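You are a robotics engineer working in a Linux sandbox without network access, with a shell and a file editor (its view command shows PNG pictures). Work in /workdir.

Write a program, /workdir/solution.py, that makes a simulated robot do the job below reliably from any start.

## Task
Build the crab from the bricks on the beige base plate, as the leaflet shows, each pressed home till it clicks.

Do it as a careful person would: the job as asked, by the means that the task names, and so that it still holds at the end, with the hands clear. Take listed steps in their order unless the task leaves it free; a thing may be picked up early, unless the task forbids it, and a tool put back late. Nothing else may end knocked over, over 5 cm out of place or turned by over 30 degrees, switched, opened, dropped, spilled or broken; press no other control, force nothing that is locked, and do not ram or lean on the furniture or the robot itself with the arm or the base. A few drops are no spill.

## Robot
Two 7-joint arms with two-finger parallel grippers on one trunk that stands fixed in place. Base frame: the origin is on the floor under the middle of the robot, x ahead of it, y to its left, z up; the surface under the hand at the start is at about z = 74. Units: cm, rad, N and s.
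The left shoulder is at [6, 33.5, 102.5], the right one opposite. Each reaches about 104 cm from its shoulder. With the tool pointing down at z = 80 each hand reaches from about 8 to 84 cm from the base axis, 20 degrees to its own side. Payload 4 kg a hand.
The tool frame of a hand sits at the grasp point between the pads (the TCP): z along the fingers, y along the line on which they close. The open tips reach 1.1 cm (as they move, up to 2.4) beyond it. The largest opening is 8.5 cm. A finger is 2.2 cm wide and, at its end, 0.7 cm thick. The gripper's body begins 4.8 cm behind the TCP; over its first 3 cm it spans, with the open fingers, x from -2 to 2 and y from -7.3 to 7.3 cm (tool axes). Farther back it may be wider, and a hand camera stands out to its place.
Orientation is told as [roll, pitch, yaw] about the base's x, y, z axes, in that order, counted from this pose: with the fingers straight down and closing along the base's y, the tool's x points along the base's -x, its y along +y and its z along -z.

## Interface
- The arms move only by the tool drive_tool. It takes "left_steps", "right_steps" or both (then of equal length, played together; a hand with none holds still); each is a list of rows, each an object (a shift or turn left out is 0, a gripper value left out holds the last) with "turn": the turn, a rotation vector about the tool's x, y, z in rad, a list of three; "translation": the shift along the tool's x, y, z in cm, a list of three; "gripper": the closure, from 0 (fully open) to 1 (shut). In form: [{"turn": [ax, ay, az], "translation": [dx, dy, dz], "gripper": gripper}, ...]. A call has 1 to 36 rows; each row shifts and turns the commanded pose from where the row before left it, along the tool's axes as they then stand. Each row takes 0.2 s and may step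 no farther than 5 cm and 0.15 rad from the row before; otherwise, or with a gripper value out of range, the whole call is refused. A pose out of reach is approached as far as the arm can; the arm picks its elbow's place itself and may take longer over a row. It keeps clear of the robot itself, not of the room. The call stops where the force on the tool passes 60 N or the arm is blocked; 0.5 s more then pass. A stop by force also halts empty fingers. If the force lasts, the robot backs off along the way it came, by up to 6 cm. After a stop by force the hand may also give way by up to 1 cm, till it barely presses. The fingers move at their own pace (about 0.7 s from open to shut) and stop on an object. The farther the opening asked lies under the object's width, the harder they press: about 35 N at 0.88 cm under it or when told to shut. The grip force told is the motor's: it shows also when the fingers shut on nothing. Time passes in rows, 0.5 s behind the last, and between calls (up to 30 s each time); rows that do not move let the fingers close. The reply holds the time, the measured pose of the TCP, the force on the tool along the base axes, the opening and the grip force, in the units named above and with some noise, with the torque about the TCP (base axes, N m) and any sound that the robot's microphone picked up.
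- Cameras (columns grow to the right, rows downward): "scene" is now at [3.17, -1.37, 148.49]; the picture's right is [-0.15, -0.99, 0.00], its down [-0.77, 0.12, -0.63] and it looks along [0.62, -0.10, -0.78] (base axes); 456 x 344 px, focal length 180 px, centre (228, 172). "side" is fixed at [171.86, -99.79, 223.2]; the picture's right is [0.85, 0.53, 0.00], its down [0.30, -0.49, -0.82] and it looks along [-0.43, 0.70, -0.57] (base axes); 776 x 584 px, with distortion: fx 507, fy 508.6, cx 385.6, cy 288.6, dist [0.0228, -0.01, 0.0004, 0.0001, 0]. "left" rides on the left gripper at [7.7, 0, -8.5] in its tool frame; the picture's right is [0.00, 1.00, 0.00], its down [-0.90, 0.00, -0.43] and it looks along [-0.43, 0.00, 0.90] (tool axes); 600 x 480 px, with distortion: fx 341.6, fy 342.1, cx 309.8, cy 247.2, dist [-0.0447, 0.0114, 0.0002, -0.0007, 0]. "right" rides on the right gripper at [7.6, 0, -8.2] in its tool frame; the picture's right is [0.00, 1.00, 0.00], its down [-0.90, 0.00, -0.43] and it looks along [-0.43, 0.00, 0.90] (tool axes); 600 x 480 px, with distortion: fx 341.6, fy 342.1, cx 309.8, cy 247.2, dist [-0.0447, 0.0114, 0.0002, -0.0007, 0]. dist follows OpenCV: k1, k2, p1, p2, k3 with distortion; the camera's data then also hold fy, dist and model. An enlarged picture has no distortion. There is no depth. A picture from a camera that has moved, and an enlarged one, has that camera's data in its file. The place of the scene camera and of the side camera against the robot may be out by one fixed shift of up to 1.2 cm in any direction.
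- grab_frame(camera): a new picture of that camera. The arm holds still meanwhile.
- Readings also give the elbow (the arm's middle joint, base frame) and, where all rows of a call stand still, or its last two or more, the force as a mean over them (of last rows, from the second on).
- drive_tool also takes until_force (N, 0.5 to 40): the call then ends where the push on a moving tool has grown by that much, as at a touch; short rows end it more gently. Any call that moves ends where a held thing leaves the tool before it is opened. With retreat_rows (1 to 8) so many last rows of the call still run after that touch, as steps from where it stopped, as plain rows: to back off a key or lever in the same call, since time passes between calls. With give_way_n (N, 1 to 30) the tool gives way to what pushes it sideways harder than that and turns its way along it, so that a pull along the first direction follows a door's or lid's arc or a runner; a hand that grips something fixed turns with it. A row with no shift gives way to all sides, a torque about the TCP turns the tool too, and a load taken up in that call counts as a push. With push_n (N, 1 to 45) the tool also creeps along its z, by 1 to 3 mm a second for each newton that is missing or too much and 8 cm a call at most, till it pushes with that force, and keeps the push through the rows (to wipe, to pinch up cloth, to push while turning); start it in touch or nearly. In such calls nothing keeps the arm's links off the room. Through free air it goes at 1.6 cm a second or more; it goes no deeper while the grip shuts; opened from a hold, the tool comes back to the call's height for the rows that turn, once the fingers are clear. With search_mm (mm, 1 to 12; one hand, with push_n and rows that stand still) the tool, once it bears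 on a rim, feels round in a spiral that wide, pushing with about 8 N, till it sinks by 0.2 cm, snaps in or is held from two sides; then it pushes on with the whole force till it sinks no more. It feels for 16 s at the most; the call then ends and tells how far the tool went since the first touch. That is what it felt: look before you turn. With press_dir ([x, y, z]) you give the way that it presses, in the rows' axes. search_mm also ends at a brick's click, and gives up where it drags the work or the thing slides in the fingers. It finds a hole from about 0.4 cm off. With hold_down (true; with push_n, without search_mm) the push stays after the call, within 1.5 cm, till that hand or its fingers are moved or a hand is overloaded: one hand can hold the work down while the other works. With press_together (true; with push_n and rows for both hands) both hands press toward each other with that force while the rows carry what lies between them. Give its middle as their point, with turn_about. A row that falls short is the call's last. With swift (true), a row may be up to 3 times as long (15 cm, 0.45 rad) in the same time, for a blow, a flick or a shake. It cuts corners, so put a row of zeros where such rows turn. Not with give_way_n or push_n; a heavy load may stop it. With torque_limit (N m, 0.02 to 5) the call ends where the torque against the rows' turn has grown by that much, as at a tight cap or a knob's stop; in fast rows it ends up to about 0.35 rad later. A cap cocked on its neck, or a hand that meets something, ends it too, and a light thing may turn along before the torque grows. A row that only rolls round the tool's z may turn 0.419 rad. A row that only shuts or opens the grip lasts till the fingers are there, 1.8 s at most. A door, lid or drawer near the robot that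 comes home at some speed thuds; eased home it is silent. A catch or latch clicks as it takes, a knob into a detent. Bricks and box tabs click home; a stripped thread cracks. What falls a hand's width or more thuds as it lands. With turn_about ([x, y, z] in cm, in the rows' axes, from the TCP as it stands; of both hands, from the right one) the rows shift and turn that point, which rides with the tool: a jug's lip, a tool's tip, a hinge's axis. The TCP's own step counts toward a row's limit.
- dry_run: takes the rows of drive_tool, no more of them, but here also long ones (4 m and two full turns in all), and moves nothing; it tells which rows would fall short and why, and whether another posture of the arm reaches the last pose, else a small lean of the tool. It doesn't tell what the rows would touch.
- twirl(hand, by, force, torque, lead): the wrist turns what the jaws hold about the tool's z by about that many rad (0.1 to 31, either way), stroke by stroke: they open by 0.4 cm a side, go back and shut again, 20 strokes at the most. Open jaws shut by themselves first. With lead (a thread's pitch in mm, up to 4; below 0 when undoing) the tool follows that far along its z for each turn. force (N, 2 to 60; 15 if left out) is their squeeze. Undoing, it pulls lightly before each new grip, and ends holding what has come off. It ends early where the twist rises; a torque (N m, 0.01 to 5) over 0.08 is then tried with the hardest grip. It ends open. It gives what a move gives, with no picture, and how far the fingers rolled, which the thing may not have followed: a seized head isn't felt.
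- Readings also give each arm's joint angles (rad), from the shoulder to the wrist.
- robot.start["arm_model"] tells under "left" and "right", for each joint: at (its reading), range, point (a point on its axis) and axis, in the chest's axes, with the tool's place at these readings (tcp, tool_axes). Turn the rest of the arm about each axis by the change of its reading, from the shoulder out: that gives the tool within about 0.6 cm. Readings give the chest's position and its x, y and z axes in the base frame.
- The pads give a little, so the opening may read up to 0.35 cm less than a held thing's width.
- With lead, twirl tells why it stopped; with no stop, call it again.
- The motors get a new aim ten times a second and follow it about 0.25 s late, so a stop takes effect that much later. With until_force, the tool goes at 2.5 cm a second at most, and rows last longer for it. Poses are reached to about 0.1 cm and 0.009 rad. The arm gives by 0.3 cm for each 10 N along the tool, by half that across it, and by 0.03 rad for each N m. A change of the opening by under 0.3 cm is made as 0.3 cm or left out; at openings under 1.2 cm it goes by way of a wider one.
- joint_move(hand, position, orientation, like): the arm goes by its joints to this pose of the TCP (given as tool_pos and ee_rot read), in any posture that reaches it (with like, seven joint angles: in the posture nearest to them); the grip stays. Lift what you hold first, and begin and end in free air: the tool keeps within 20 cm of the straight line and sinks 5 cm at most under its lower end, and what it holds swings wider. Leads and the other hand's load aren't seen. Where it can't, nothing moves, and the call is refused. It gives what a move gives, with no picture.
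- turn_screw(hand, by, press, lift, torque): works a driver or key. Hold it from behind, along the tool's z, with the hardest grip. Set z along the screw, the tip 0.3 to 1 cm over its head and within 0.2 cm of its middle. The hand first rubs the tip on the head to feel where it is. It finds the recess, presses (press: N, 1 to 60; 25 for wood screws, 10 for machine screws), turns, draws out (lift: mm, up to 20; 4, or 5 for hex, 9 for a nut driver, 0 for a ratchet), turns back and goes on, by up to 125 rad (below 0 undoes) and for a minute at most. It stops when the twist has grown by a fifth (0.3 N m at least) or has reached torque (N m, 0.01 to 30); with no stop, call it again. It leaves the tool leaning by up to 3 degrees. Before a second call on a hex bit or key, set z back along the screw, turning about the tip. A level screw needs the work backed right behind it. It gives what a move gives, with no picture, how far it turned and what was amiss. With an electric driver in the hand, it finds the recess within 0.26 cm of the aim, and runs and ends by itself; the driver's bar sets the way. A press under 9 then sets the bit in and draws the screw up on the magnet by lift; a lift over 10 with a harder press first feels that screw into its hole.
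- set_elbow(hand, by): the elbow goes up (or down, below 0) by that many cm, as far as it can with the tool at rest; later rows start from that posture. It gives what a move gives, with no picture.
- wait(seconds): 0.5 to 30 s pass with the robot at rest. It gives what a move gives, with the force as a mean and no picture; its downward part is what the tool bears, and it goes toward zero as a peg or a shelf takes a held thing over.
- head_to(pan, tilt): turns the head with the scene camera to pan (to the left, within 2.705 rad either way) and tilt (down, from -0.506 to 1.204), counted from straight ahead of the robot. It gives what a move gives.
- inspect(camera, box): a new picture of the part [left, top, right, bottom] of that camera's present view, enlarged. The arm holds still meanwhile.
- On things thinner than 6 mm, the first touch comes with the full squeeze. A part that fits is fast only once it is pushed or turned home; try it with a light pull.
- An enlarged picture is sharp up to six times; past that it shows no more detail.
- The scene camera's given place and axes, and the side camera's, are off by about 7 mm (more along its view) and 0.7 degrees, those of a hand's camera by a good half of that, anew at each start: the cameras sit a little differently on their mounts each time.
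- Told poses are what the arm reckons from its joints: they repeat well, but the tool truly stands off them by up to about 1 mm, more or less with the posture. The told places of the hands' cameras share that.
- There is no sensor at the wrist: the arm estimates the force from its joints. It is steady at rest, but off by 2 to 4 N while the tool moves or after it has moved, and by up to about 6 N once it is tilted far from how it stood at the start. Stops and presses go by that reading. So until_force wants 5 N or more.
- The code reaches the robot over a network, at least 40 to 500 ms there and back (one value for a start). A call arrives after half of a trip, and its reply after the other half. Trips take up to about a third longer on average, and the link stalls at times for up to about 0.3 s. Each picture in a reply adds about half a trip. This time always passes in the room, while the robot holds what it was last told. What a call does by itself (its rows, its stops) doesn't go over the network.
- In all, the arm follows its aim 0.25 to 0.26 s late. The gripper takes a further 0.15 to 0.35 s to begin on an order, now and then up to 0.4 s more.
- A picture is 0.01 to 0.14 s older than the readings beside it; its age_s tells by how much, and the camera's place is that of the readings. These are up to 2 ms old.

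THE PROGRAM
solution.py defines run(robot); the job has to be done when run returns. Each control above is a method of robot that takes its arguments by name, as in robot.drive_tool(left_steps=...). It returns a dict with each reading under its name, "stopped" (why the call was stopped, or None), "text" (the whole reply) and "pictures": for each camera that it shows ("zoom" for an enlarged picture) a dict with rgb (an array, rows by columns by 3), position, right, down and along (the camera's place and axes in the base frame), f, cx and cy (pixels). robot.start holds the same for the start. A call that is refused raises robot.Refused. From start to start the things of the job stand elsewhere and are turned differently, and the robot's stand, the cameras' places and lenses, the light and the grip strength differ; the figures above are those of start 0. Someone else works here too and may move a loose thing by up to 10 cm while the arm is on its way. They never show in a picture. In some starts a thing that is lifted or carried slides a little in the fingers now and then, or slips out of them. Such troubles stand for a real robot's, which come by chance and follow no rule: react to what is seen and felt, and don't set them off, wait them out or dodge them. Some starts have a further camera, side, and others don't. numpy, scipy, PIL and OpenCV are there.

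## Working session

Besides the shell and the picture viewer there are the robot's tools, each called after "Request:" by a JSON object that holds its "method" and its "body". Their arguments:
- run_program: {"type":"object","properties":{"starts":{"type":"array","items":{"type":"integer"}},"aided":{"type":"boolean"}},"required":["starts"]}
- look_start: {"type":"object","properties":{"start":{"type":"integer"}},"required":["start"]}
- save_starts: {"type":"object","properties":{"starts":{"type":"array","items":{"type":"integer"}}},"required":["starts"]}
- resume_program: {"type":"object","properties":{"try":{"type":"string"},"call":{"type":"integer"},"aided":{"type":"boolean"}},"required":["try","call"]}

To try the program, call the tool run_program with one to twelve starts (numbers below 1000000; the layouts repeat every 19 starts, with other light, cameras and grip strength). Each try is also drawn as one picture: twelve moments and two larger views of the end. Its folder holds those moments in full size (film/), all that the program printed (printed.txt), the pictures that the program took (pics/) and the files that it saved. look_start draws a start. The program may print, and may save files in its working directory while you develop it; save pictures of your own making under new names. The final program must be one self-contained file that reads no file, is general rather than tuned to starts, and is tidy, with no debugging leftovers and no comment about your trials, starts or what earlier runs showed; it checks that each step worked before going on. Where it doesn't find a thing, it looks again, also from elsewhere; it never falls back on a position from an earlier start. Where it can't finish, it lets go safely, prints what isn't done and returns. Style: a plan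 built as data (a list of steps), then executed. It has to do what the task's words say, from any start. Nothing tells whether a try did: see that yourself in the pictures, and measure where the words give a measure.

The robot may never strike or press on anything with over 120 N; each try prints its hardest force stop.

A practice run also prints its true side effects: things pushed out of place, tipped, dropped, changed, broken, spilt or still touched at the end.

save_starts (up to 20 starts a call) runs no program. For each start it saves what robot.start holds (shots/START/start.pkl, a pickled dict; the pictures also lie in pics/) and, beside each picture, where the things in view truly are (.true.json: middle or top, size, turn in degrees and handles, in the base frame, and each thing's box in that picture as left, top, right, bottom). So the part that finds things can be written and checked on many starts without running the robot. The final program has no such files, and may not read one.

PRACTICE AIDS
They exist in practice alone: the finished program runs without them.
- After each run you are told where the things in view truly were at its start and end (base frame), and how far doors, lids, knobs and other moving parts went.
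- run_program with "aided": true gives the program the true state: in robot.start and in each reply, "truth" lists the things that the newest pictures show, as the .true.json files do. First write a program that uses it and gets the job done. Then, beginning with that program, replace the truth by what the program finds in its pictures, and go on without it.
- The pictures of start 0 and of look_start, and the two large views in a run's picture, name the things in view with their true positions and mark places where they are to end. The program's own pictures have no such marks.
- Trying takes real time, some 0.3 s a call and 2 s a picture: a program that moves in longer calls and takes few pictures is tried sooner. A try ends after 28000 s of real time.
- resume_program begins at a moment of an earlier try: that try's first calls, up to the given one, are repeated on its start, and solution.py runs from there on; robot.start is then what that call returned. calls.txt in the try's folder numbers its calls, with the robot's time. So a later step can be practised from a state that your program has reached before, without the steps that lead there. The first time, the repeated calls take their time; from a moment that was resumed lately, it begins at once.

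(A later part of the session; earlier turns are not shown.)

```bash
cd /workdir && dev/S 843 892 runs/042_start306 | grep -v "fit\|saw"; dev/S 870 882 runs/042_start122| grep -v "fit\|saw"
```

```text
> press step4[5] [1.1 0. 1.59] 45 #843 1679s
.844 1491 r 3 [59.77 -17.44 82.66] [.014 .052 -2.138] F [3.9 10.7 35.0] w 2.52 42.9 stops so far: 1
.845 1493 r 18 [59.48 -18.79 82.69] [.009 .01 -2.143] F [-1.2 -.6 .6] w 2.52 42.8 touch stops so far: 1
.846 1494 r 4 [59.47 -18.81 82.69] [.009 .016 -2.143] F [1.5 1.6 7.0] w 2.52 43.0 stops so far: 1
.847 1496 r 4 [59.46 -18.81 82.69] [.009 .017 -2.143] F [2.9 2.2 18.2] w 2.52 43.0 stops so far: 1
.848 1497 r 4 [59.46 -18.81 82.68] [.007 .019 -2.143] F [2.4 2.4 27.1] w 2.52 43.0 stops so far: 1
.849 1498 r 4 [59.46 -18.81 82.67] [.007 .019 -2.143] F [4.2 3.4 37.8] w 2.52 43.2 stops so far: 1
.850 1500 r 4 [59.47 -18.8 82.67] [.009 .016 -2.143] F [4.0 4.2 46.4] w 2.52 42.9 stops so far: 1
.851 1502 r 4 [59.54 -18.83 82.65] [.005 .014 -2.143] F [-.9 .1 3.9] w 2.52 42.8 the arm was blocked; the com stops so far: 2
.852 1502 r 1 [59.54 -18.83 82.65] [.007 .014 -2.143] F [.8 .3 5.3] w 2.52 42.8 stops so far: 2
< press 4.03
.853 1504 r 1 [59.47 -18.73 85.44] [.011 .005 -2.142] F [2.4 -.5 -4.8] w 2.52 42.6 heard: pop stops so far: 2
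!! RECHECK 5 ['pop']
> press_again step4[4] [1.1 0. 1.59] #853 1716s
> look_at_work #853 1716s
.854 1505 r 3 [61.17 -15.75 87.99] [.003 .002 -2.067] F [.2 .9 -.5] w 8.53 .1 stops so far: 2
.856 1508 r 4 [65.23 -21.98 82.53] [.002 .005 -2.103] F [2.7 .1 -1.3] w 8.53 .1 stops so far: 2
> press step4[4] [1.1 0. 1.59] 45 #857 1723s
.858 1511 r 3 [64.39 -23.46 79.83] [.002 .005 -2.101] F [2.4 -.9 .5] w .0 34.6 stops so far: 2
.859 1513 r 6 [64.43 -23.48 78.56] [.002 .005 -2.103] F [.3 -1.2 -.6] w .0 33.4 touch stops so far: 2
.860 1514 r 4 [64.42 -23.47 78.54] [.007 .009 -2.103] F [1.9 -.5 7.0] w .0 32.3 stops so far: 2
.861 1516 r 4 [64.43 -23.47 78.53] [.002 .009 -2.105] F [1.4 -.3 18.1] w .0 33.1 stops so far: 2
.862 1517 r 4 [64.42 -23.46 78.52] [.009 .011 -2.107] F [.7 -.7 27.2] w .0 33.2 stops so far: 2
.863 1519 r 4 [64.43 -23.47 78.51] [.005 .01 -2.107] F [1.8 -.2 33.7] w .0 33.1 stops so far: 2
.864 1520 r 4 [64.42 -23.46 78.49] [.005 .009 -2.102] F [3.2 -1.6 43.0] w .0 32.7 stops so far: 2
.865 1521 r 3 [64.42 -23.47 78.54] [.004 .003 -2.101] F [.3 -.8 1.2] w .0 32.7 stops so far: 2
< press -.06
.866 1522 r 1 [64.38 -23.51 81.32] [.004 .002 -2.101] F [1.3 .7 -1.0] w .0 35.0 stops so far: 2
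> press_again step3[3] [1.1 0. 1.59] #866 1742s
> look_at_work #866 1742s
.867 1524 r 5 [61.13 -17.18 87.95] [.002 -.004 -1.941] F [1.1 .4 -1.2] w 8.53 .1 stops so far: 2
.869 1526 r 4 [64.81 -10.05 82.54] [.005 .002 -2.101] F [3.1 1.9 -1.2] w 8.53 .1 stops so far: 2
> press step3[3] [1.1 0. 1.59] 45 #870 1747s
.871 1529 r 3 [66.09 -8.94 82.69] [.017 .002 -2.105] F [-8.2 -8.2 36.8] w 2.52 42.7 stops so far: 2
.872 1531 r 15 [66.14 -8.93 82.68] [.012 -.002 -2.103] F [-.9 .7 2.9] w 2.52 43.0 touch stops so far: 2
.873 1532 r 4 [66.15 -8.94 82.68] [.011 -.002 -2.103] F [-.1 -.7 10.6] w 2.52 43.1 stops so far: 2
.874 1534 r 4 [66.15 -8.93 82.68] [.012 -.005 -2.103] F [.8 -.9 18.4] w 2.52 42.6 stops so far: 2
.875 1535 r 4 [66.16 -8.92 82.67] [.012 -.01 -2.105] F [-.8 -1.8 26.3] w 2.52 43.1 stops so far: 2
.876 1536 r 4 [66.15 -8.93 82.67] [.012 -.005 -2.105] F [.6 -1.4 34.2] w 2.52 42.5 stops so far: 2
.877 1538 r 4 [66.16 -8.93 82.67] [.012 -.007 -2.105] F [-.2 -1.9 44.1] w 2.52 43.1 stops so far: 2
.878 1540 r 4 [66.24 -8.91 82.66] [.007 -.012 -2.105] F [-1.8 -1.1 1.7] w 2.52 42.8 the arm was blocked; the com stops so far: 3
.879 1541 r 1 [66.23 -8.93 82.68] [.011 .002 -2.107] F [-1.2 -2.1 2.8] w 2.52 42.7 stops so far: 3
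< press 4.05
.880 1542 r 1 [66.18 -8.95 85.48] [.012 .002 -2.107] F [-.2 .3 -1.8] w 2.52 43.1 heard: pop stops so far: 3
!! RECHECK 3 ['pop']
> press_again step3[2] [1.1 0. 1.59] #880 1779s
> look_at_work #880 1779s
.881 1543 r 5 [60.63 -16.97 87.94] [.0 .005 -2.168] F [2.5 .3 -1.3] w 8.53 .1 stops so far: 3
.883 1546 r 5 [71.7 -12.48 82.6] [.003 .006 -2.121] F [1.4 2.7 -2.0] w 8.48 .1 stops so far: 3
> press step3[2] [1.1 0. 1.59] 45 #884 1786s
.885 1550 r 3 [72.64 -11.06 79.81] [.003 .006 -2.121] F [2.3 -.1 -1.2] w .0 34.6 stops so far: 3
.886 1552 r 6 [72.74 -11.03 78.53] [.003 .006 -2.121] F [-.1 .2 -.2] w .0 34.5 touch stops so far: 3
.887 1553 r 4 [72.65 -11.06 78.52] [.003 .004 -2.121] F [1.8 1.4 6.4] w .0 32.9 stops so far: 3
.888 1554 r 4 [72.65 -11.06 78.5] [.004 -.002 -2.121] F [.2 -.3 15.0] w .0 33.4 stops so far: 3
.889 1556 r 4 [72.64 -11.07 78.5] [.005 .001 -2.121] F [4.0 .8 20.9] w .0 32.8 stops so far: 3
.890 1557 r 4 [72.64 -11.07 78.49] [.005 .0 -2.122] F [3.5 1.4 28.0] w .0 33.1 stops so far: 3
.891 1559 r 4 [72.64 -11.09 78.49] [.003 .007 -2.122] F [4.5 1.9 35.5] w .0 32.7 stops so far: 3
.892 1561 r 4 [72.74 -11.05 78.52] [.005 -.002 -2.124] F [.9 .7 -.6] w .0 34.5 the arm was blocked; the com stops so far: 4
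.870 1618 r 4 [57.89 -17.31 82.76] [.011 .023 -2.131] F [1.8 -.9 13.3] w 2.53 30.2 stops so far: 1
.871 1619 r 4 [57.89 -17.32 82.76] [.009 .025 -2.131] F [3.2 .4 22.2] w 2.53 30.9 stops so far: 1
.872 1621 r 4 [57.89 -17.32 82.76] [.009 .025 -2.131] F [2.4 1.9 31.8] w 2.53 30.6 stops so far: 1
.873 1622 r 4 [57.89 -17.32 82.75] [.009 .025 -2.129] F [3.6 3.4 41.7] w 2.53 30.8 stops so far: 1
.874 1624 r 4 [57.89 -17.33 82.75] [.007 .025 -2.129] F [3.8 3.7 51.7] w 2.53 30.5 stops so far: 1
.875 1625 r 4 [57.93 -17.42 82.77] [.005 .021 -2.128] F [-.4 -1.9 5.5] w 2.53 30.9 the force on the tool passed stops so far: 2 the hardest at 63 N
.876 1626 r 1 [57.94 -17.41 82.77] [.005 .021 -2.128] F [-.6 -2.6 7.1] w 2.53 31.3 stops so far: 2 the hardest at 63 N
< press 4.18
.877 1626 r 1 [57.92 -17.26 85.56] [.012 .017 -2.131] F [1.7 .3 -1.5] w 2.53 30.8 heard: pop stops so far: 2 the hardest at 63 N
!! RECHECK 5 ['pop']
> press_again step4[4] [1.1 0. 1.59] #877 1831s
> look_at_work #877 1831s
.878 1628 r 3 [59.45 -14.44 88.02] [.002 .005 -2.061] F [1.5 -.4 .6] w 8.51 .1 stops so far: 2 the hardest at 63 N
.880 1631 r 4 [63.51 -20.52 82.58] [.002 .004 -2.122] F [1.2 -.2 .1] w 8.51 .0 stops so far: 2 the hardest at 63 N
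> press step4[4] [1.1 0. 1.59] 45 #881 1837s
.882 1634 r 3 [62.65 -22.02 79.82] [.002 .004 -2.122] F [2.2 -.3 -.2] w .0 24.1 stops so far: 2 the hardest at 63 N
```

```bash
cd /workdir && dev/S 58 180 runs/042_start126 | grep -v "^ fit\|saw" | cut -c1-130 | awk 'NR<75'; grep -h "passed 60\|force on the tool pass" runs/042_*/log.txt | cut -c1-200
```

```text
.58 199 l 9 [63.34 4.81 80.32] [-.001 .004 1.04] F [-1.0 -.6 .0] w 3.16 32.0
.59 202 l 12 [63.5 5.02 77.11] [.002 -.003 1.042] F [.5 -.2 2.1] w 3.16 31.4 touch
.60 204 l 4 [63.5 5.06 80.12] [.002 -.003 1.042] F [1.1 .0 .7] w 4.44 .1
> pick right white 2x4(63.47 4.98 74.05 y59.7 t.0) grip(63.47 4.98 77.03 y59.7 t.0)w3.16 #60 381s
.61 207 l 10 [49.87 36.03 94.01] [-.002 .002 1.567] F [.6 -1.5 -2.6] w 4.44 .0
.62 211 r 12 [63.48 5.04 86.11] [.001 .0 -2.102] F [.8 -.6 .3] w 5.44 .0
.64 213 r 4 [63.53 5.03 79.52] [-.001 -.004 -2.117] F [1.3 -1.2 -1.0] w 4.44 .1
.65 215 r 6 [63.54 5.05 77.11] [-.004 .005 -2.108] F [.6 -1.7 -1.1] w 4.44 .0
.66 217 r 1 [63.56 5.06 77.12] [-.004 .005 -2.108] F [.5 -1.7 -1.3] w 3.16 31.7
> lower_to_seat step2[0] #66 389s
.67 219 r 8 [66.82 -11.65 79.41] [-.002 .012 -1.862] F [-.6 -1.2 .1] w 3.16 31.8
.69 221 r 2 [67.01 -11.78 78.71] [.0 .011 -1.838] F [1.1 .7 .5] w 3.16 31.7
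> touch_down step2[0] #69 393s
.71 224 r 5 [67.05 -11.82 78.18] [.0 .002 -1.847] F [.5 -.3 .7] w 3.16 31.4 touch
< touch_down (66.99 -11.79 77.73 y74.4 t.4)
> find_studs step2[0] (66.99 -11.79 77.73 y74.4 t.4) #71 395s
.72 229 r 24 [66.86 -11.63 78.18] [.004 .007 -1.838] F [.1 .6 4.8] w 3.16 31.5
.74 237 r 30 [67.15 -11.34 78.15] [.005 .007 -1.84] F [-.2 -.2 4.6] w 3.16 31.5
.76 244 r 30 [67.2 -11.71 78.17] [.007 .007 -1.831] F [.2 .8 2.3] w 3.16 32.0
< find_studs True
.78 246 r 4 [67.23 -11.73 78.17] [.009 .007 -1.831] F [.6 1.5 9.7] w 3.16 31.6
.79 248 r 4 [67.23 -11.73 78.15] [.007 .005 -1.831] F [1.5 1.1 19.8] w 3.16 31.7
.80 249 r 4 [67.22 -11.73 78.15] [.007 .007 -1.831] F [1.1 .8 27.9] w 3.16 32.4
.81 251 r 2 [67.1 -11.75 78.15] [.007 .007 -1.831] F [-1.2 -.5 1.8] w 3.16 32.0
> stand_back step2[0] #81 422s
.82 252 r 3 [67.16 -11.66 80.6] [.008 .009 -1.831] F [-.3 -.6 -.8] w 4.04 .2
.83 254 r 4 [67.13 -11.69 83.05] [.007 .007 -1.831] F [1.5 .8 -1.2] w 6.04 .1
< stand_back [inf inf inf inf inf inf]
!! trying again as the white 2x4 did not go home
== state 84 built 0
> recover step2[0] #84 424s
.85 258 r 14 [67.39 -11.57 88.99] [.0 -.003 -.153] F [-.1 -1.3 -1.2] w 8.52 .1
.87 264 r 17 [67.43 -11.53 89.02] [.003 .0 -2.255] F [-.9 -.2 -.2] w 8.52 .1
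.89 270 r 17 [67.37 -11.48 89.05] [-.007 .0 1.929] F [-.5 -.4 -.3] w 8.52 .1
 stray white 2x4(67.09 -11.72 75.15 y74.5 t.8) [.01 -.01 1. ]
> grip_in_place step2[0] white 2x4(67.09 -11.72 75.15 y74.5 t.8) #90 444s
> righting_grip white 2x4(67.09 -11.72 75.15 y74.5 t.8) #90 444s
< righting_grip [right,grip(67.06 -11.72 77.80 y-105.5 t.7)w3.16]
.91 281 r 6 [66.84 -11.69 86.68] [-.012 .0 1.302] F [-.4 .0 -.3] w 5.44 .1
.93 283 r 4 [67.02 -11.76 80.36] [-.014 -.002 1.304] F [.3 .7 -.8] w 4.44 .1
.94 285 r 6 [67.04 -11.78 77.81] [-.012 .0 1.304] F [1.3 1.1 -.2] w 4.44 .1
.95 287 r 1 [67.06 -11.78 77.85] [-.014 -.002 1.304] F [1.1 1.2 -.1] w 3.16 31.9
> put_down #95 453s
.96 290 r 7 [72.44 -23.03 79.8] [-.007 -.003 1.051] F [.0 .5 -.9] w 3.16 31.8
.97 293 r 12 [72.54 -22.99 76.83] [-.002 .0 1.049] F [.2 -.4 -.1] w 3.16 31.9 touch
.98 295 r 4 [72.52 -23.0 79.87] [-.002 .0 1.049] F [.2 .1 -.9] w 4.44 .1
== state 98 built 0
> take step2[0] #98 460s
> pick right white 2x4(72.56 -22.96 74.10 y60.1 t.0) grip(72.56 -22.96 77.08 y60.1 t.0)w3.16 #98 460s
.99 301 r 24 [72.49 -23.02 86.06] [-.001 .005 -2.095] F [-.9 -.8 -.3] w 5.44 .1
.101 304 r 4 [72.38 -22.98 79.32] [-.003 .003 -2.096] F [-.6 .5 -.6] w 4.44 .1
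.102 306 r 6 [72.49 -22.89 77.09] [-.003 .004 -2.103] F [-1.2 .5 -.3] w 4.44 .0
.103 308 r 1 [72.46 -22.9 77.17] [-.003 .004 -2.103] F [-.9 -.3 -.1] w 3.16 31.4
> lower_to_seat step2[0] #103 468s
.104 310 r 7 [67.54 -11.47 79.25] [.002 .003 -1.855] F [.1 -1.4 .1] w 3.16 31.7
.106 312 r 2 [67.44 -11.63 78.81] [.002 .003 -1.842] F [.1 .2 1.1] w 3.16 31.5
> touch_down step2[0] #106 472s
.108 314 r 5 [67.49 -11.58 78.2] [.002 .003 -1.842] F [.2 -.4 -.9] w 3.16 31.7 touch
< touch_down (67.46 -11.60 77.78 y74.4 t.3)
> find_studs step2[0] (67.46 -11.60 77.78 y74.4 t.3) #108 475s
.109 320 r 24 [67.43 -11.48 78.21] [.002 .005 -1.838] F [.1 2.5 4.3] w 3.16 32.1
.111 328 r 30 [67.68 -11.36 78.22] [-.002 .005 -1.829] F [-1.5 2.2 3.9] w 3.16 31.9
.113 335 r 30 [67.74 -11.91 78.2] [.002 .007 -1.812] F [.7 2.6 3.9] w 3.16 32.1
< find_studs True
.115 337 r 4 [67.75 -11.92 78.19] [.0 .005 -1.805] F [.4 1.6 12.7] w 3.16 31.8
.116 339 r 4 [67.74 -11.92 78.18] [.005 .007 -1.807] F [2.7 1.1 18.2] w 3.16 31.6
.117 340 r 4 [67.75 -11.93 78.18] [.0 .007 -1.806] F [1.1 1.4 28.4] w 3.16 31.6
.118 341 r 2 [67.75 -11.92 78.18] [-.002 .007 -1.806] F [-1.3 .8 1.6] w 3.16 31.9
> stand_back step2[0] #118 502s
.119 343 r 3 [67.7 -11.92 80.58] [.0 .009 -1.806] F [-.3 .9 -1.3] w 4.04 .0
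.120 345 r 4 [67.75 -11.93 83.1] [-.002 .007 -1.806] F [.6 .3 .5] w 6.04 .1
< stand_back [inf inf inf inf inf inf]
!! trying again as the white 2x4 did not go home
== state 121 built 0
    .875 1625 r 4 [57.93, -17.42, 82.77] [0.005, 0.021, -2.128] F [-0.4, -1.9, 5.5] w 2.53 30.9 the force on the tool passed stops so far: 2, the hardest at 63 N
    .879 1531 r 4 [57.26, -10.15, 82.67] [-0.004, 0.03, 2.278] F [-1.4, 1.2, 0.7] w 2.52 21.9 the force on the tool passed stops so far: 3, the hardest at 61 N
    .854 1626 r 4 [58.73, -15.72, 82.66] [0.002, 0.032, -1.917] F [-0.5, 1.4, 4.1] w 2.52 21.0 the force on the tool passed stops so far: 2, the hardest at 62 N
    .948 1896 r 4 [57.18, -14.9, 82.78] [0.009, 0.038, -1.904] F [-1.4, -0.7, 3.0] w 2.52 32.2 the force on the tool passed stops so far: 1, the hardest at 62 N
```

```bash
cd /workdir && dev/S 25 56 runs/042_start126 | grep "plate\|calib\|drag" | cut -c1-150; dev/S 57 152 runs/042_start126 | grep "plate\|^<\|!!\|stray\|lower_to" | cut -c1-150
```

```text
 saw #25 2 of 15 plate (70.10 -8.40 74.04 y-105.1 t.1)
 calibration [.1112 .0692 -.0456 -.0014 .0035 .0014] table 74.09521872684527
 calibration [.1087 .07 -.0452 -.0014 .0036 .0015] table 74.09521872684527
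 saw #27 8 of 7 plate (70.09 -8.61 74.09 y-105.3 t.2)
 saw #29 6 of 8 plate (69.97 -8.54 74.08 y-105.1 t.2)
 saw #31 5 of 8 plate (70.04 -8.34 74.08 y-105.1 t.2)
 saw #33 6 of 12 plate (69.85 -8.33 74.08 y-105.1 t.2)
 saw #38 11 of 20 plate (69.72 -8.37 73.96 y-104.5 t.5)
 saw #42 6 of 20 plate (69.75 -8.32 74.01 y-104.6 t.1)
> drag_plate (60.75 -10.32 74.01 y-104.6 t.1) #42 351s
 saw #45 2 of 20 plate (69.87 -8.37 74.09 y-105.1 t.1)
 saw #51 1 of 20 plate (60.86 -9.96 74.02 y-106.1 t.4)
 saw #63 3 of 20 plate (60.67 -9.94 74.03 y-106.3 t.5)
> lower_to_seat step2[0] #66 389s
 fit beige base plate (60.83 -9.98 74.02 y-106.1 t.2) d [-.094 -.037 -.075 -.001 -.003 -.017] o.79 e870
 fit beige base plate (60.83 -9.98 74.02 y-106.1 t.2) d [0. 0. -0. 0. -0. 0.] o.79 e871
 fit beige base plate (60.86 -9.98 74.01 y-106.1 t.2) d [.029 .002 -.008 0. -0. 0. ] o.81 e845
< touch_down (66.99 -11.79 77.73 y74.4 t.4)
 fit beige base plate (61.08 -9.69 74.02 y-106.1 t.2) d [.221 .281 .006 -.001 -0. -.001] o.82 e853
 fit beige base plate (61.34 -9.36 74.01 y-105.7 t.2) d [.26 .336 -.01 .001 0. .007] o.82 e819
 fit beige base plate (61.46 -9.78 74.03 y-105.9 t.2) d [.122 -.426 .026 -0. -0. -.003] o.82 e838
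< find_studs True
 fit beige base plate (61.33 -9.79 74.01 y-106.0 t.1) d [.126 -.005 -.084 -.002 -.002 -.001] o.60 e1042
 fit beige base plate (61.33 -9.79 74.01 y-106.0 t.2) d [-0. 0. -0. -0. 0. 0.] o.60 e1040
< stand_back [inf inf inf inf inf inf]
!! trying again as the white 2x4 did not go home
 saw #86 2 of 19 plate (61.37 -9.85 74.04 y-106.0 t.1)
 saw #88 3 of 19 plate (61.35 -9.76 74.05 y-106.0 t.2)
 saw #90 2 of 19 plate (61.40 -9.75 74.09 y-106.1 t.1)
 stray white 2x4(67.09 -11.72 75.15 y74.5 t.8) [.01 -.01 1. ]
< righting_grip [right,grip(67.06 -11.72 77.80 y-105.5 t.7)w3.16]
 saw #100 3 of 20 plate (61.42 -9.71 73.99 y-106.0 t.2)
> lower_to_seat step2[0] #103 468s
 fit beige base plate (61.33 -9.80 74.01 y-106.0 t.2) d [-.091 .156 -.084 -.002 -.003 -.02 ] o.80 e852
 fit beige base plate (61.33 -9.80 74.01 y-106.0 t.2) d [-0. -0. -0. 0. -0. -0.] o.79 e852
 fit beige base plate (61.33 -9.77 74.02 y-106.0 t.2) d [.006 .032 .008 0. -0. 0. ] o.82 e851
< touch_down (67.46 -11.60 77.78 y74.4 t.3)
 fit beige base plate (61.58 -9.77 74.02 y-105.6 t.2) d [.247 .005 .003 -0. 0. .006] o.82 e830
 fit beige base plate (61.73 -9.75 74.02 y-104.2 t.2) d [.147 .015 -.006 0. 0. .025] o.82 e807
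 fit beige base plate (61.91 -10.13 74.03 y-104.2 t.2) d [.18 -.376 .009 -0. 0. 0. ] o.83 e846
< find_studs True
 fit beige base plate (61.93 -10.12 74.02 y-104.2 t.1) d [.023 .01 -.071 -.002 -.002 -.001] o.59 e1001
 fit beige base plate (61.93 -10.12 74.02 y-104.2 t.1) d [-0. 0. -0. -0. 0. 0.] o.59 e1000
< stand_back [inf inf inf inf inf inf]
!! trying again as the white 2x4 did not go home
 saw #123 3 of 20 plate (61.94 -10.16 74.07 y-104.2 t.2)
 saw #125 3 of 20 plate (61.91 -10.11 74.06 y-104.2 t.2)
 saw #127 2 of 20 plate (61.98 -10.12 74.07 y-104.3 t.1)
 stray white 2x4(67.73 -11.90 75.13 y76.0 t.7) [.01 -.01 1. ]
< righting_grip [right,grip(67.71 -11.91 77.24 y166.0 t.4)w6.36]
 saw #137 4 of 20 plate (62.00 -10.11 73.99 y-104.2 t.3)
> lower_to_seat step2[0] #140 547s
 fit beige base plate (61.91 -10.13 74.02 y-104.2 t.2) d [-.094 .228 -.072 -.001 -.003 -.041] o.79 e818
 fit beige base plate (61.91 -10.13 74.02 y-104.2 t.2) d [0. -0. 0. -0. -0. 0.] o.80 e822
 fit beige base plate (61.92 -10.14 74.01 y-104.2 t.2) d [.011 -.011 -.013 -0. 0. -0. ] o.81 e804
< touch_down (68.12 -11.72 77.68 y76.3 t.1)
 fit beige base plate (61.72 -10.07 74.02 y-104.4 t.2) d [-.194 .066 .008 -0. -0. -.002] o.83 e787
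< find_studs True
```

```bash
cd /workdir && cat src/2_vision.py | sed -n 1,330p
```

```text
# ------------------------------------------------------------------ seeing

# How well each pixel label (in the order OTHER ... UNSEEN) suits a thing of a given colour.
SUITS = {RED: (0.3, -1.5, 1, 0, -0.5, 0, -0.3, 0),
         ORANGE: (0.3, -1.5, 0, 1, 0.7, 0, -0.5, 0),
         BEIGE: (0.3, -1.5, 0, 0.3, 1, 0.6, 0, 0),
         WHITE: (0.5, -1, 0, -0.3, 0.3, 1, -0.3, 0),
         BLACK: (0.5, -0.3, -0.5, -0.5, -0.5, -0.2, 1, 0)}
# The least outline, support and suitability at which a brick of a given colour counts as seen.
SEEN_AT = {RED: (0.47, 0.47, 0.3), ORANGE: (0.47, 0.47, 0.3), WHITE: (0.47, 0.43, 0.3), BLACK: (0.57, 0.5, 0.12)}
TABLE_HEIGHT = 74.0   # about; each hand feels for it
AREA_LOW, AREA_SIZE = np.array([35.0, -75.0]), np.array([80.0, 140.0])
Thing = namedtuple('Thing', 'kind pose')


def label(smooth):
    """Sorts the pixels by colour, with the turquoise table top as the measure of light."""
    hue, sat, val = cv2.split(cv2.cvtColor(smooth, cv2.COLOR_RGB2HSV))
    hue = (hue + 60) % 360 - 60
    teal = (abs(hue - 180) < 35) & (sat > 0.15) & (val > 60)
    table_sat, table_val = (np.median(sat[teal]), np.median(val[teal])) if teal.sum() > 500 else (0.35, 170)
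    labels = np.full(hue.shape, OTHER, np.uint8)
    labels[(sat < 0.25) & (val > 0.55 * table_val)] = WHITE
    labels[(abs(hue - 180) < 32) & (sat > 0.55 * table_sat)] = TABLE
    labels[(hue > 26) & (hue < 100) & (sat > np.clip(0.53 - 0.01 * hue, 0.15, 0.25))] = BEIGE
    labels[(hue > 12) & (hue < 45) & (sat > np.clip(0.03 * hue - 0.55, 0.25, 0.5))] = ORANGE
    labels[(hue <= 12) & (sat > 0.2)] = RED
    labels[(val < 0.33 * table_val) & ((sat * val < 0.1 * table_val) | (labels == TABLE))] = BLACK
    return labels


def filled(points, shape):
    """A mask of the convex hull of these (column, row) points."""
    mask = np.zeros(shape, np.uint8)
    hull = cv2.convexHull(np.clip(points, -1e4, 1e4).astype(np.float32))
    cv2.fillConvexPoly(mask, np.rint(hull * 16).astype(np.int32), 1, shift=4)
    return mask > 0


def grown(mask, by):
    return cv2.dilate(mask.astype(np.uint8), np.ones((2 * by + 1, 2 * by + 1))) > 0


def opened(mask, size):
    return cv2.morphologyEx(mask.astype(np.uint8), cv2.MORPH_OPEN, np.ones((size, size))) > 0


def distances_to(mask):
    return np.minimum(cv2.distanceTransform((~mask).astype(np.uint8), cv2.DIST_L2, 5), 1000)


class View:
    """A picture without distortion from a hand camera."""

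    def __init__(self, picture, mount, correction, hand_hulls):
        axes = np.array([picture['right'], picture['down'], picture['along']]).T
        self.told = pose(picture['position'], Rotation.from_matrix(axes).as_matrix())
        self.correct(correction)
        self.tool = self.told @ np.linalg.inv(mount)
        self.f, self.centre = picture['f'], np.array([picture['cx'], picture['cy']])
        self.smooth = cv2.GaussianBlur(picture['rgb'].astype(np.float32), (0, 0), 0.8)
        self.labels = label(self.smooth)
        self.covered = np.any([self.mask(apply(self.tool, hull)) for hull in hand_hulls], axis=0)
        self.labels[self.covered] = UNSEEN

    def correct(self, correction):
        self.camera = self.told @ correction
        self.eye, self.calibrated = self.camera[:3, 3], (correction != np.eye(4)).any()

    def project(self, points, camera=None):
        camera = self.camera if camera is None else camera
        local = (np.asarray(points) - camera[:3, 3]) @ camera[:3, :3]
        depth = np.maximum(local[..., 2], 0.1)
        return local[..., :2] / depth[..., None] * self.f + self.centre, depth

    def mask(self, points):
        return filled(self.project(points)[0], self.smooth.shape[:2])

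    def silhouette(self, thing):
        return self.mask(apply(thing.pose, thing.kind.shape.outer))

    def shows(self, points):
        """Which of these points lie in the picture and clear of the hand."""
        uv, _ = self.project(points)
        inside = (uv > 3).all(axis=1) & (uv < np.array(self.covered.shape[::-1]) - 4).all(axis=1)
        inside[inside] = ~self.covered[uv[inside, 1].astype(int), uv[inside, 0].astype(int)]
        return inside


class Chart:
    """A view's labels laid out on a level plane."""

    def __init__(self, view, z, low, size, cell, labels=None):
        self.view, self.z, self.low, self.cell = view, z, np.array(low), cell
        rows, columns = np.mgrid[:int(size[1] / cell), :int(size[0] / cell)]
        uv, _ = view.project(np.dstack([low[0] + columns * cell, low[1] + rows * cell, np.full(rows.shape, z)]))
        self.labels = cv2.remap(view.labels if labels is None else labels, np.clip(uv, -9, 9999).astype(np.float32),
                                None, cv2.INTER_NEAREST, borderValue=UNSEEN)

    def cells(self, thing):
        """Where the lines of sight through a thing's corners meet the chart."""
        points, eye = apply(thing.pose, thing.kind.shape.outer), self.view.eye
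        spots = eye[:2] + (points[:, :2] - eye[:2]) * ((eye[2] - self.z) / (eye[2] - points[:, 2]))[:, None]
        return (spots - self.low) / self.cell

    def placings(self, parts, guesses):
        """Slides each guessed pose to where the parts' colours suit best; the best come first."""
        scores = {kind.colour: np.array(SUITS[kind.colour], np.float32)[self.labels] for kind, _ in parts}
        found = []
        for T in guesses:
            outlines = [self.cells(thing) for thing in placed(parts, T)]
            corner = np.floor(np.vstack(outlines).min(axis=0))
            stamp = np.zeros(np.ceil(np.vstack(outlines).max(axis=0) - corner)[::-1].astype(int) + 1, np.uint8)
            for (kind, _), outline in zip(parts, outlines):
                stamp[filled(outline - corner, stamp.shape)] = kind.colour
            if np.all(np.less_equal(stamp.shape, self.labels.shape)):
                total = sum(cv2.matchTemplate(score, (stamp == colour).astype(np.float32), cv2.TM_CCORR)
                            for colour, score in scores.items())
                _, value, _, at = cv2.minMaxLoc(total)
                found.append((value, shifted(T, np.r_[(at - corner) * self.cell, 0])))
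        return [T for _, T in sorted(found, key=lambda item: -item[0])]


def alone(kind):
    return [Thing(kind, np.eye(4))]


def placed(parts, T):
    return [Thing(kind, T @ place) for kind, place in parts]


def hidden(eye, points, thing):
    """Which points the thing's body hides from the eye."""
    inverse, planes = np.linalg.inv(thing.pose), thing.kind.shape.planes
    start = apply(inverse, eye)
    height = planes[:, :3] @ start + planes[:, 3] + 0.02
    rate = (apply(inverse, points) - start) @ planes[:, :3].T
    crossing = -height / np.where(rate == 0, 1e-9, rate)
    enter = np.where(rate < 0, crossing, 0).max(axis=1)
    leave = np.where(rate >= 0, crossing, 1).min(axis=1)
    return enter < np.minimum(leave, 1)


class Edges:
    """The edges that a view should show of parts at the pose T, and the picture's gradients across them."""

    def __init__(self, view, parts, T, blockers, reach):
        things, samples = placed(parts, T), []
        for kind, W in things:
            shape = kind.shape
            sight = apply(np.linalg.inv(W), view.eye) - shape.points
            front1, front2 = (sight * shape.face1).sum(axis=1) > 0, (sight * shape.face2).sum(axis=1) > 0
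            sharp = (shape.face1 * shape.face2).sum(axis=1) < 0.95
            keep = np.flatnonzero((front1 != front2) | (front1 & front2 & sharp))
            # Of a black body only the contour is sure to show.
            body = (keep < shape.body_samples) & ((front1 != front2)[keep] | (kind.colour != BLACK))
            samples.append((apply(W, shape.points[keep]), shape.tangents[keep] @ W[:3, :3].T, body))
        points, tangents, body = (np.concatenate(column) for column in zip(*samples))
        keep = view.shows(points)
        for thing in [*things, *blockers]:
            keep[keep] = ~hidden(view.eye, points[keep], thing)
        self.points, self.body, self.count = points[keep], body[keep], keep.sum()
        if self.count < 20:
            return
        self.uv, depth = view.project(self.points)
        along = view.project(self.points + 0.01 * tangents[keep])[0] - self.uv
        normals = along[:, ::-1] * (1, -1) / np.maximum(np.linalg.norm(along, axis=1), 1e-9)[:, None]
        self.scale = view.f / depth
        slant = (normals * (self.uv - view.centre)).sum(axis=1) / view.f
        push = (np.c_[normals, -slant] * self.scale[:, None]) @ view.camera[:3, :3].T
        self.jacobian = np.c_[push, np.cross(self.points - T[:3, 3], push)]
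        self.half = int(2 * (reach * self.scale.max() + 3))
        offsets = np.arange(-self.half - 1, self.half + 2) / 2
        grid = (self.uv[:, None] + offsets[:, None] * normals[:, None]).astype(np.float32)
        profile = cv2.remap(view.smooth, grid, None, cv2.INTER_CUBIC, borderMode=cv2.BORDER_REPLICATE)
        self.gradient = np.linalg.norm(profile[:, 2:] - profile[:, :-2], axis=2)

    def best_of(self, steps):
        """The pose step that lays the most samples on strong edges; outline and studs count alike."""
        strength = (self.gradient / (self.gradient + 12)).astype(np.float32)
        strength = cv2.GaussianBlur(strength, (0, 1), max(0.1 * np.median(self.scale), 1))
        rows = np.r_[np.flatnonzero(self.body)[::1 + self.body.sum() // 400],
                     np.flatnonzero(~self.body)[::1 + 2 * (self.count // 1500)]]
        weights = np.where(self.body[rows], 1 / max(self.body[rows].sum(), 50), 1 / max((~self.body[rows]).sum(), 50))
        merits = []
        for chunk in np.array_split(steps, 1 + len(steps) // 1000):
            columns = np.rint(2 * chunk @ self.jacobian[rows].T).astype(int) + self.half
            merits.append(strength[rows, np.clip(columns, 0, 2 * self.half)] @ weights)
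        return steps[np.concatenate(merits).argmax()]

    def match(self, width):
        """For each sample: how many pixels off the nearest strong edge lies, and a weight from 0 to 1."""
        g = self.gradient
        offsets = np.arange(-self.half + 1, self.half) / 2
        peak = (g[:, 1:-1] >= g[:, :-2]) & (g[:, 1:-1] > g[:, 2:])
        spread = np.maximum(width * self.scale, 0.8)[:, None]
        merit = peak * g[:, 1:-1] / (g[:, 1:-1] + 8) * np.exp(-0.5 * (offsets / spread) ** 2)
        rows, best = np.arange(self.count), merit.argmax(axis=1)
        a, b, c = g[rows, best], g[rows, best + 1], g[rows, best + 2]
        return offsets[best] + 0.25 * np.clip((c - a) / np.maximum(2 * b - a - c, 1e-6), -1, 1), merit[rows, best]


# The mean weight of the body's edges, that of all edges, and the sum of all weights above what grain gives.
Fit = namedtuple('Fit', 'pose outline support evidence')
SLIDE_AND_SPIN = np.eye(6)[[0, 1, 5]]


def fit(views, parts, T, leeway, reach=0.0, twist=0.0, blockers=(), ways=SLIDE_AND_SPIN):
    """Lays the parts' edges on those of the views, starting from T.

    It first tries shifts up to reach along the first two ways and turns up to twist about the third.
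    leeway tells how far T may be off along and about its own axes.
    """
    start, axes = T, np.kron(np.eye(2), T[:3, :3])
    stiffness = axes @ np.diag(np.maximum(leeway, 1e-4) ** -2.0) @ axes.T
    if reach:
        sweep = twist * max(kind.shape.radius for kind, _ in parts)
        edges = Edges(views[0], parts, T, blockers, 1.5 * reach + sweep)
        if edges.count >= 20:
            shifts = np.linspace(-reach, reach, 2 * int(reach / 0.06) + 1)
            turns = np.linspace(-twist, twist, 2 * int(sweep / 0.08) + 1) if sweep > 0.08 else [0]
            T = nudged(T, edges.best_of(np.stack(np.meshgrid(shifts, shifts, turns), axis=-1).reshape(-1, 3) @ ways))
    for width in (0.1, 0.07, 0.05, 0.04, 0.04, 0.04):
        sets = [Edges(view, parts, T, blockers, 2.5 * width) for view in views]
        sets = [(edges.jacobian, edges.body, *edges.match(width)) for edges in sets if edges.count >= 20]
        if not sets:
            return Fit(T, 0.0, 0.0, 0.0)
        jacobian, body, offset, weight = (np.concatenate(column) for column in zip(*sets))
        weighted = jacobian.T * weight / 4
        pull = weighted @ offset - stiffness @ step_between(start, T)
        T = nudged(T, np.linalg.solve(weighted @ jacobian + stiffness, pull))
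    return Fit(T, weight[body].sum() / max(body.sum(), 20), weight.mean(), (weight - 0.4).sum())


def level(sideways, height, tilt, yaw):
    """The leeway of a thing that stands level."""
    return sideways, sideways, height, tilt, tilt, yaw


def suitability(view, things):
    """How well the colours within the things' silhouettes suit them (1 at best), and the share unseen."""
    expected = np.zeros(view.labels.shape, np.uint8)
    for thing in things:
        expected[view.silhouette(thing)] = thing.kind.colour
    seen = (expected > 0) & (view.labels != UNSEEN)
    score = sum(np.array(SUITS[colour])[view.labels[seen & (expected == colour)]].sum() for colour in SUITS)
    corners = np.vstack([apply(thing.pose, thing.kind.shape.outer) for thing in things])
    return score / max(seen.sum(), 1), 1 - view.shows(corners).mean()


def find_work(view, parts, z, near=None, blockers=(), twist=0.6):
    """The pose of the plate with what is built on it, sought about the pose near; None if it is not in view."""
    labels = view.labels.copy()
    for thing in blockers:
        labels[grown(view.silhouette(thing), 3)] = UNSEEN
    if near is None:
        chart = Chart(view, z + PLATE_H, AREA_LOW, AREA_SIZE, 0.3, labels)
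        near, yaws = flat(*view.tool[:2, 3], z, 0), np.arange(-np.pi, 0, 0.04)
    else:
        chart = Chart(view, z + PLATE_H, near[:2, 3] - 27, (54, 54), 0.25, labels)
        yaws = yaw_of(near) + np.arange(-twist, twist + 0.01, 0.04)
    guesses = chart.placings(parts, [flat(*near[:2, 3], z, yaw) for yaw in yaws])
    if not guesses:
        return None
    guess = chart.placings(parts, [guesses[0] @ flat(0, 0, 0, yaw) for yaw in np.linspace(-0.04, 0.04, 5)])[0]
    if suitability(view, placed(parts, guess))[0] < 0.3:
        return None
    # A camera that sits nearer or farther than told shows the plate at another size.
    results, sight = [], view.eye - guess[:3, 3]
    for lift in (0,) if view.calibrated else (0, -0.5, 0.5, -1, 1, -1.5, 1.5):
        result = Fit(shifted(guess, lift * sight / sight[2]), 0, 0, 0)
        for reach in (0.6, 0.2):
            result = fit([view], parts, result.pose, level(1, 0.3, 0.01, 0.05), reach, reach / 20, blockers)
        results.append(result)
        if result.support > 0.65:
            break
    T, outline, _, evidence = max(results, key=lambda result: result.evidence)
    return T if outline > 0.45 and evidence > 30 and suitability(view, placed(parts, T))[0] > 0.4 else None


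def find_bricks(view, z, known=()):
    """The upright bricks that lie on the table in full view, leaving out the known things."""
    labels = view.labels.copy()
    for thing in known:
        labels[grown(view.silhouette(thing), 2) & (labels != UNSEEN)] = OTHER
    labels[(labels == BEIGE) & grown(opened(labels == ORANGE, 3), 8)] = ORANGE      # paled by glare
    cell, found = 0.125, []
    whole = Chart(view, z + 1, AREA_LOW, AREA_SIZE, cell, labels)
    for colour in (RED, ORANGE, WHITE, BLACK):
        count, index, stats, _ = cv2.connectedComponentsWithStats(opened(whole.labels == colour, 3).astype(np.uint8))
        for i in range(1, count):
            x, y, w, h, area = stats[i]
            if (0.6 if colour == BLACK else 3) < area * cell ** 2 < 200:
                x0, y0 = max(x - 30, 0), max(y - 30, 0)
                blob = index[y0:y + h + 30, x0:x + w + 30] == i
                low, size = AREA_LOW + cell * np.array([x0, y0]), cell * np.array(blob.shape[::-1])
                chart = Chart(view, z + 1, low, size, cell, labels)
                for brick in explain_blob(chart, blob, colour, z):
                    if all(apart(brick.pose, other.pose) > 1.4 for other in found):
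                        found.append(brick)
    return found


def explain_blob(chart, blob, colour, z):
    """Takes bricks off a patch of colour, the best supported first, till none is left."""
    view, bricks = chart.view, []
    around = grown(blob, 4)
    if (chart.labels[around & ~blob] == TABLE).mean() < 0.2:
        return bricks
    chart.labels[~grown(blob, 8) & (chart.labels == colour)] = TABLE
    while blob.sum() * chart.cell ** 2 > (0.6 if colour == BLACK else 6 if bricks else 3):
        middle = chart.low + np.argwhere(blob).mean(axis=0)[::-1] * chart.cell
        trials = []
        for kind in (k for k in KINDS if k.colour == colour):
            spins = kind is not BLACK_ROUND
            yaws = np.linspace(0, kind.period, max(1, int(kind.period * kind.shape.radius / 0.45)), endpoint=False)
            tried = []
            for T in chart.placings(alone(kind), [flat(*middle, z, yaw) for yaw in yaws]):
                if len(tried) < 4 and all(abs(wrap(yaw_of(T) - yaw, kind.period)) > 0.9 for yaw in tried):
                    tried.append(yaw_of(T))
                    result = fit([view], alone(kind), T, level(1, 0.1, 0.005, 0.3 * spins), 0.4, 0.15 * spins, bricks)
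                    trials.append((result, Thing(kind, result.pose)))
        if not trials:
            break
        result, brick = max(trials, key=lambda trial: trial[0].evidence)
        suits, unseen = suitability(view, [brick])
        if unseen > 0.05 or np.less((result.outline, result.support, suits), SEEN_AT[colour]).any():
            break
        bricks.append(brick)
```

```bash
cd /workdir && dev/S 127 140 runs/042_start126 | cut -c1-150;  dev/S 160 190 runs/042_start126 | grep -v "^ fit" | cut -c1-150
```

```text
 saw #127 2 of 20 plate (61.98 -10.12 74.07 y-104.3 t.1)
 stray white 2x4(67.73 -11.90 75.13 y76.0 t.7) [.01 -.01 1. ]
> grip_in_place step2[0] white 2x4(67.73 -11.90 75.13 y76.0 t.7) #127 523s
> righting_grip white 2x4(67.73 -11.90 75.13 y76.0 t.7) #127 523s
< righting_grip [right,grip(67.71 -11.91 77.24 y166.0 t.4)w6.36]
.128 376 r 31 [67.67 -12.02 86.08] [.012 .002 -.239] F [.9 .8 -1.5] w 8.52 .1
.130 378 r 4 [67.63 -12.01 79.48] [.012 .002 -.241] F [.0 .1 -1.2] w 7.72 .1
.131 380 r 6 [67.74 -11.96 77.24] [.004 .002 -.241] F [-.2 .7 -.8] w 7.72 .1
.132 382 r 1 [67.74 -11.97 77.27] [.004 .002 -.241] F [.0 .8 -1.0] w 6.36 31.1
> put_down #132 534s
.133 384 r 6 [74.08 -21.04 79.05] [.002 .019 .005] F [.7 .7 -.9] w 6.36 31.8
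.134 387 r 11 [74.06 -20.91 76.24] [.002 .012 .0] F [-.3 -.2 -.1] w 6.36 31.3 touch
.135 389 r 4 [74.06 -20.98 79.3] [.004 .012 .0] F [.0 .1 -1.0] w 7.64 .1
== state 135 built 0
> take step2[0] #135 540s
> pick right white 2x4(74.00 -20.91 74.10 y90.0 t.0) grip(74.00 -20.91 77.08 y90.0 t.0)w3.16 #135 540s
.136 393 r 14 [73.96 -20.96 86.12] [-.002 .0 -1.567] F [.1 .5 -.1] w 5.44 .1
 saw #137 4 of 20 plate (62.00 -10.11 73.99 y-104.2 t.3)
.138 396 r 4 [73.94 -21.1 79.43] [-.002 .0 -1.576] F [-.2 .7 -.2] w 4.44 .0
.139 398 r 6 [73.96 -20.91 77.03] [-.002 .0 -1.576] F [.5 .4 .3] w 4.44 .0
.140 400 r 1 [73.97 -20.92 77.06] [-.002 .002 -1.576] F [.5 .6 .6] w 3.16 31.6
> lower_to_seat step2[0] #140 547s
.160 434 r 4 [67.77 -11.59 79.4] [-.002 .002 -1.821] F [1.4 -.3 23.7] w .0 23.1
.161 435 r 4 [67.77 -11.58 79.4] [-.002 .0 -1.821] F [2.3 .0 29.8] w .0 23.3
.162 436 r 2 [67.77 -11.58 79.42] [.0 .0 -1.821] F [-.4 -1.2 2.6] w .0 23.3
< press .04
> stand_back step2[0] #162 578s
.163 438 r 2 [67.84 -11.57 81.8] [.005 -.002 -1.82] F [-.5 .3 -1.7] w .0 23.7
.164 439 r 4 [67.84 -11.56 84.29] [.005 .0 -1.822] F [-1.1 .4 .1] w 6.04 .0
< stand_back [-.013 .004 .032 .003 .001 -0. ]
== state 165 built 1
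> take step2[1] #165 580s
> pick left white 2x4(71.68 10.20 74.09 y88.2 t.1) grip(71.68 10.20 77.07 y-91.8 t.1)w3.16 #165 580s
.166 443 r 9 [49.81 -35.92 94.02] [.005 .0 -2.22] F [.4 .0 -.7] w 6.04 .0
.167 446 l 9 [71.64 10.46 86.14] [-.002 .0 1.552] F [.8 -1.7 -.1] w 5.44 .0
 saw #168 3 of 19
.169 449 l 4 [71.68 10.43 79.36] [-.002 .0 1.552] F [.9 -.6 1.2] w 4.44 .0
.170 451 l 6 [71.71 10.26 76.99] [-.002 .0 1.534] F [-1.0 -1.4 2.8] w 4.44 .1
.171 453 l 1 [71.71 10.26 77.01] [-.002 .0 1.534] F [-1.0 -1.4 2.6] w .0 23.4
.172 455 l 3 [71.7 10.2 81.05] [-.002 .0 1.534] F [1.2 .8 -.3] w 4.52 .0
!! trying again as the fingers missed the white 2x4
> look_at_work #172 590s
.173 458 l 10 [49.8 36.15 93.99] [-.003 .003 1.932] F [.3 -.9 1.0] w 4.52 .0
.174 461 r 7 [60.96 -13.08 88.06] [.005 -.003 -1.764] F [-.8 -.7 -1.8] w 8.52 .0
 saw #175 2 of 19 plate (61.64 -10.14 74.06 y-104.4 t.2)
== state 175 built 1
> take step2[1] #175 594s
> pick left white 2x4(71.70 10.19 74.09 y88.2 t.0) grip(71.70 10.19 77.07 y-91.8 t.0)w3.16 #175 595s
.176 466 r 7 [49.92 -35.91 94.07] [.001 .003 -2.175] F [.4 1.1 .2] w 8.52 .1
.177 468 l 9 [71.74 10.47 85.9] [-.002 -.003 1.546] F [.5 -1.4 .4] w 5.52 .0
 saw #178 3 of 19
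!! trying again as the white 2x4 is not where it was seen
> look_at_work #178 599s
.179 472 l 9 [49.79 36.04 93.92] [.0 .0 1.943] F [-.9 -.3 -.6] w 5.52 .1
.180 475 r 7 [61.17 -13.17 88.14] [.003 -.005 -1.724] F [.2 -1.6 -.8] w 8.52 .1
 saw #181 2 of 19 plate (61.67 -10.13 74.06 y-104.4 t.2)
== state 181 built 1
> take step2[1] #181 604s
> pick left white 2x4(74.80 4.21 74.08 y87.2 t.0) grip(74.64 4.28 76.51 y177.3 t5.7)w6.36 #181 604s
.182 479 r 7 [49.85 -35.98 94.09] [.0 .002 -2.136] F [1.1 .6 -1.0] w 8.52 .1
.183 483 l 16 [73.87 4.91 85.43] [-.031 -.096 -.042] F [-.4 -3.2 .9] w 8.52 .1
 saw #184 3 of 19
.185 486 l 4 [74.5 4.66 78.69] [-.032 -.096 -.04] F [-.7 .3 .5] w 7.72 .0
.186 488 l 6 [74.59 4.29 76.47] [-.04 -.096 -.047] F [2.1 -1.7 -1.0] w 7.72 .1
.187 490 l 1 [74.64 4.41 76.57] [-.042 -.096 -.047] F [2.9 -2.5 .7] w 6.4 31.7
> put_down step=step2[1] #187 613s
.188 495 l 20 [63.67 5.61 79.59] [-.003 -.094 2.099] F [.1 1.3 -.5] w 6.4 31.9
.189 498 l 12 [63.57 5.36 76.69] [-.005 -.094 2.102] F [-.2 -.5 .9] w 6.4 31.7 touch
.190 500 l 4 [63.72 5.09 80.07] [-.005 -.094 2.102] F [-1.8 -1.1 -1.8] w 7.76 .1
> pick right white 2x4(63.51 5.49 74.05 y-149.6 t.0) grip(63.51 5.49 77.03 y30.4 t.0)w3.16 #190 620s
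```

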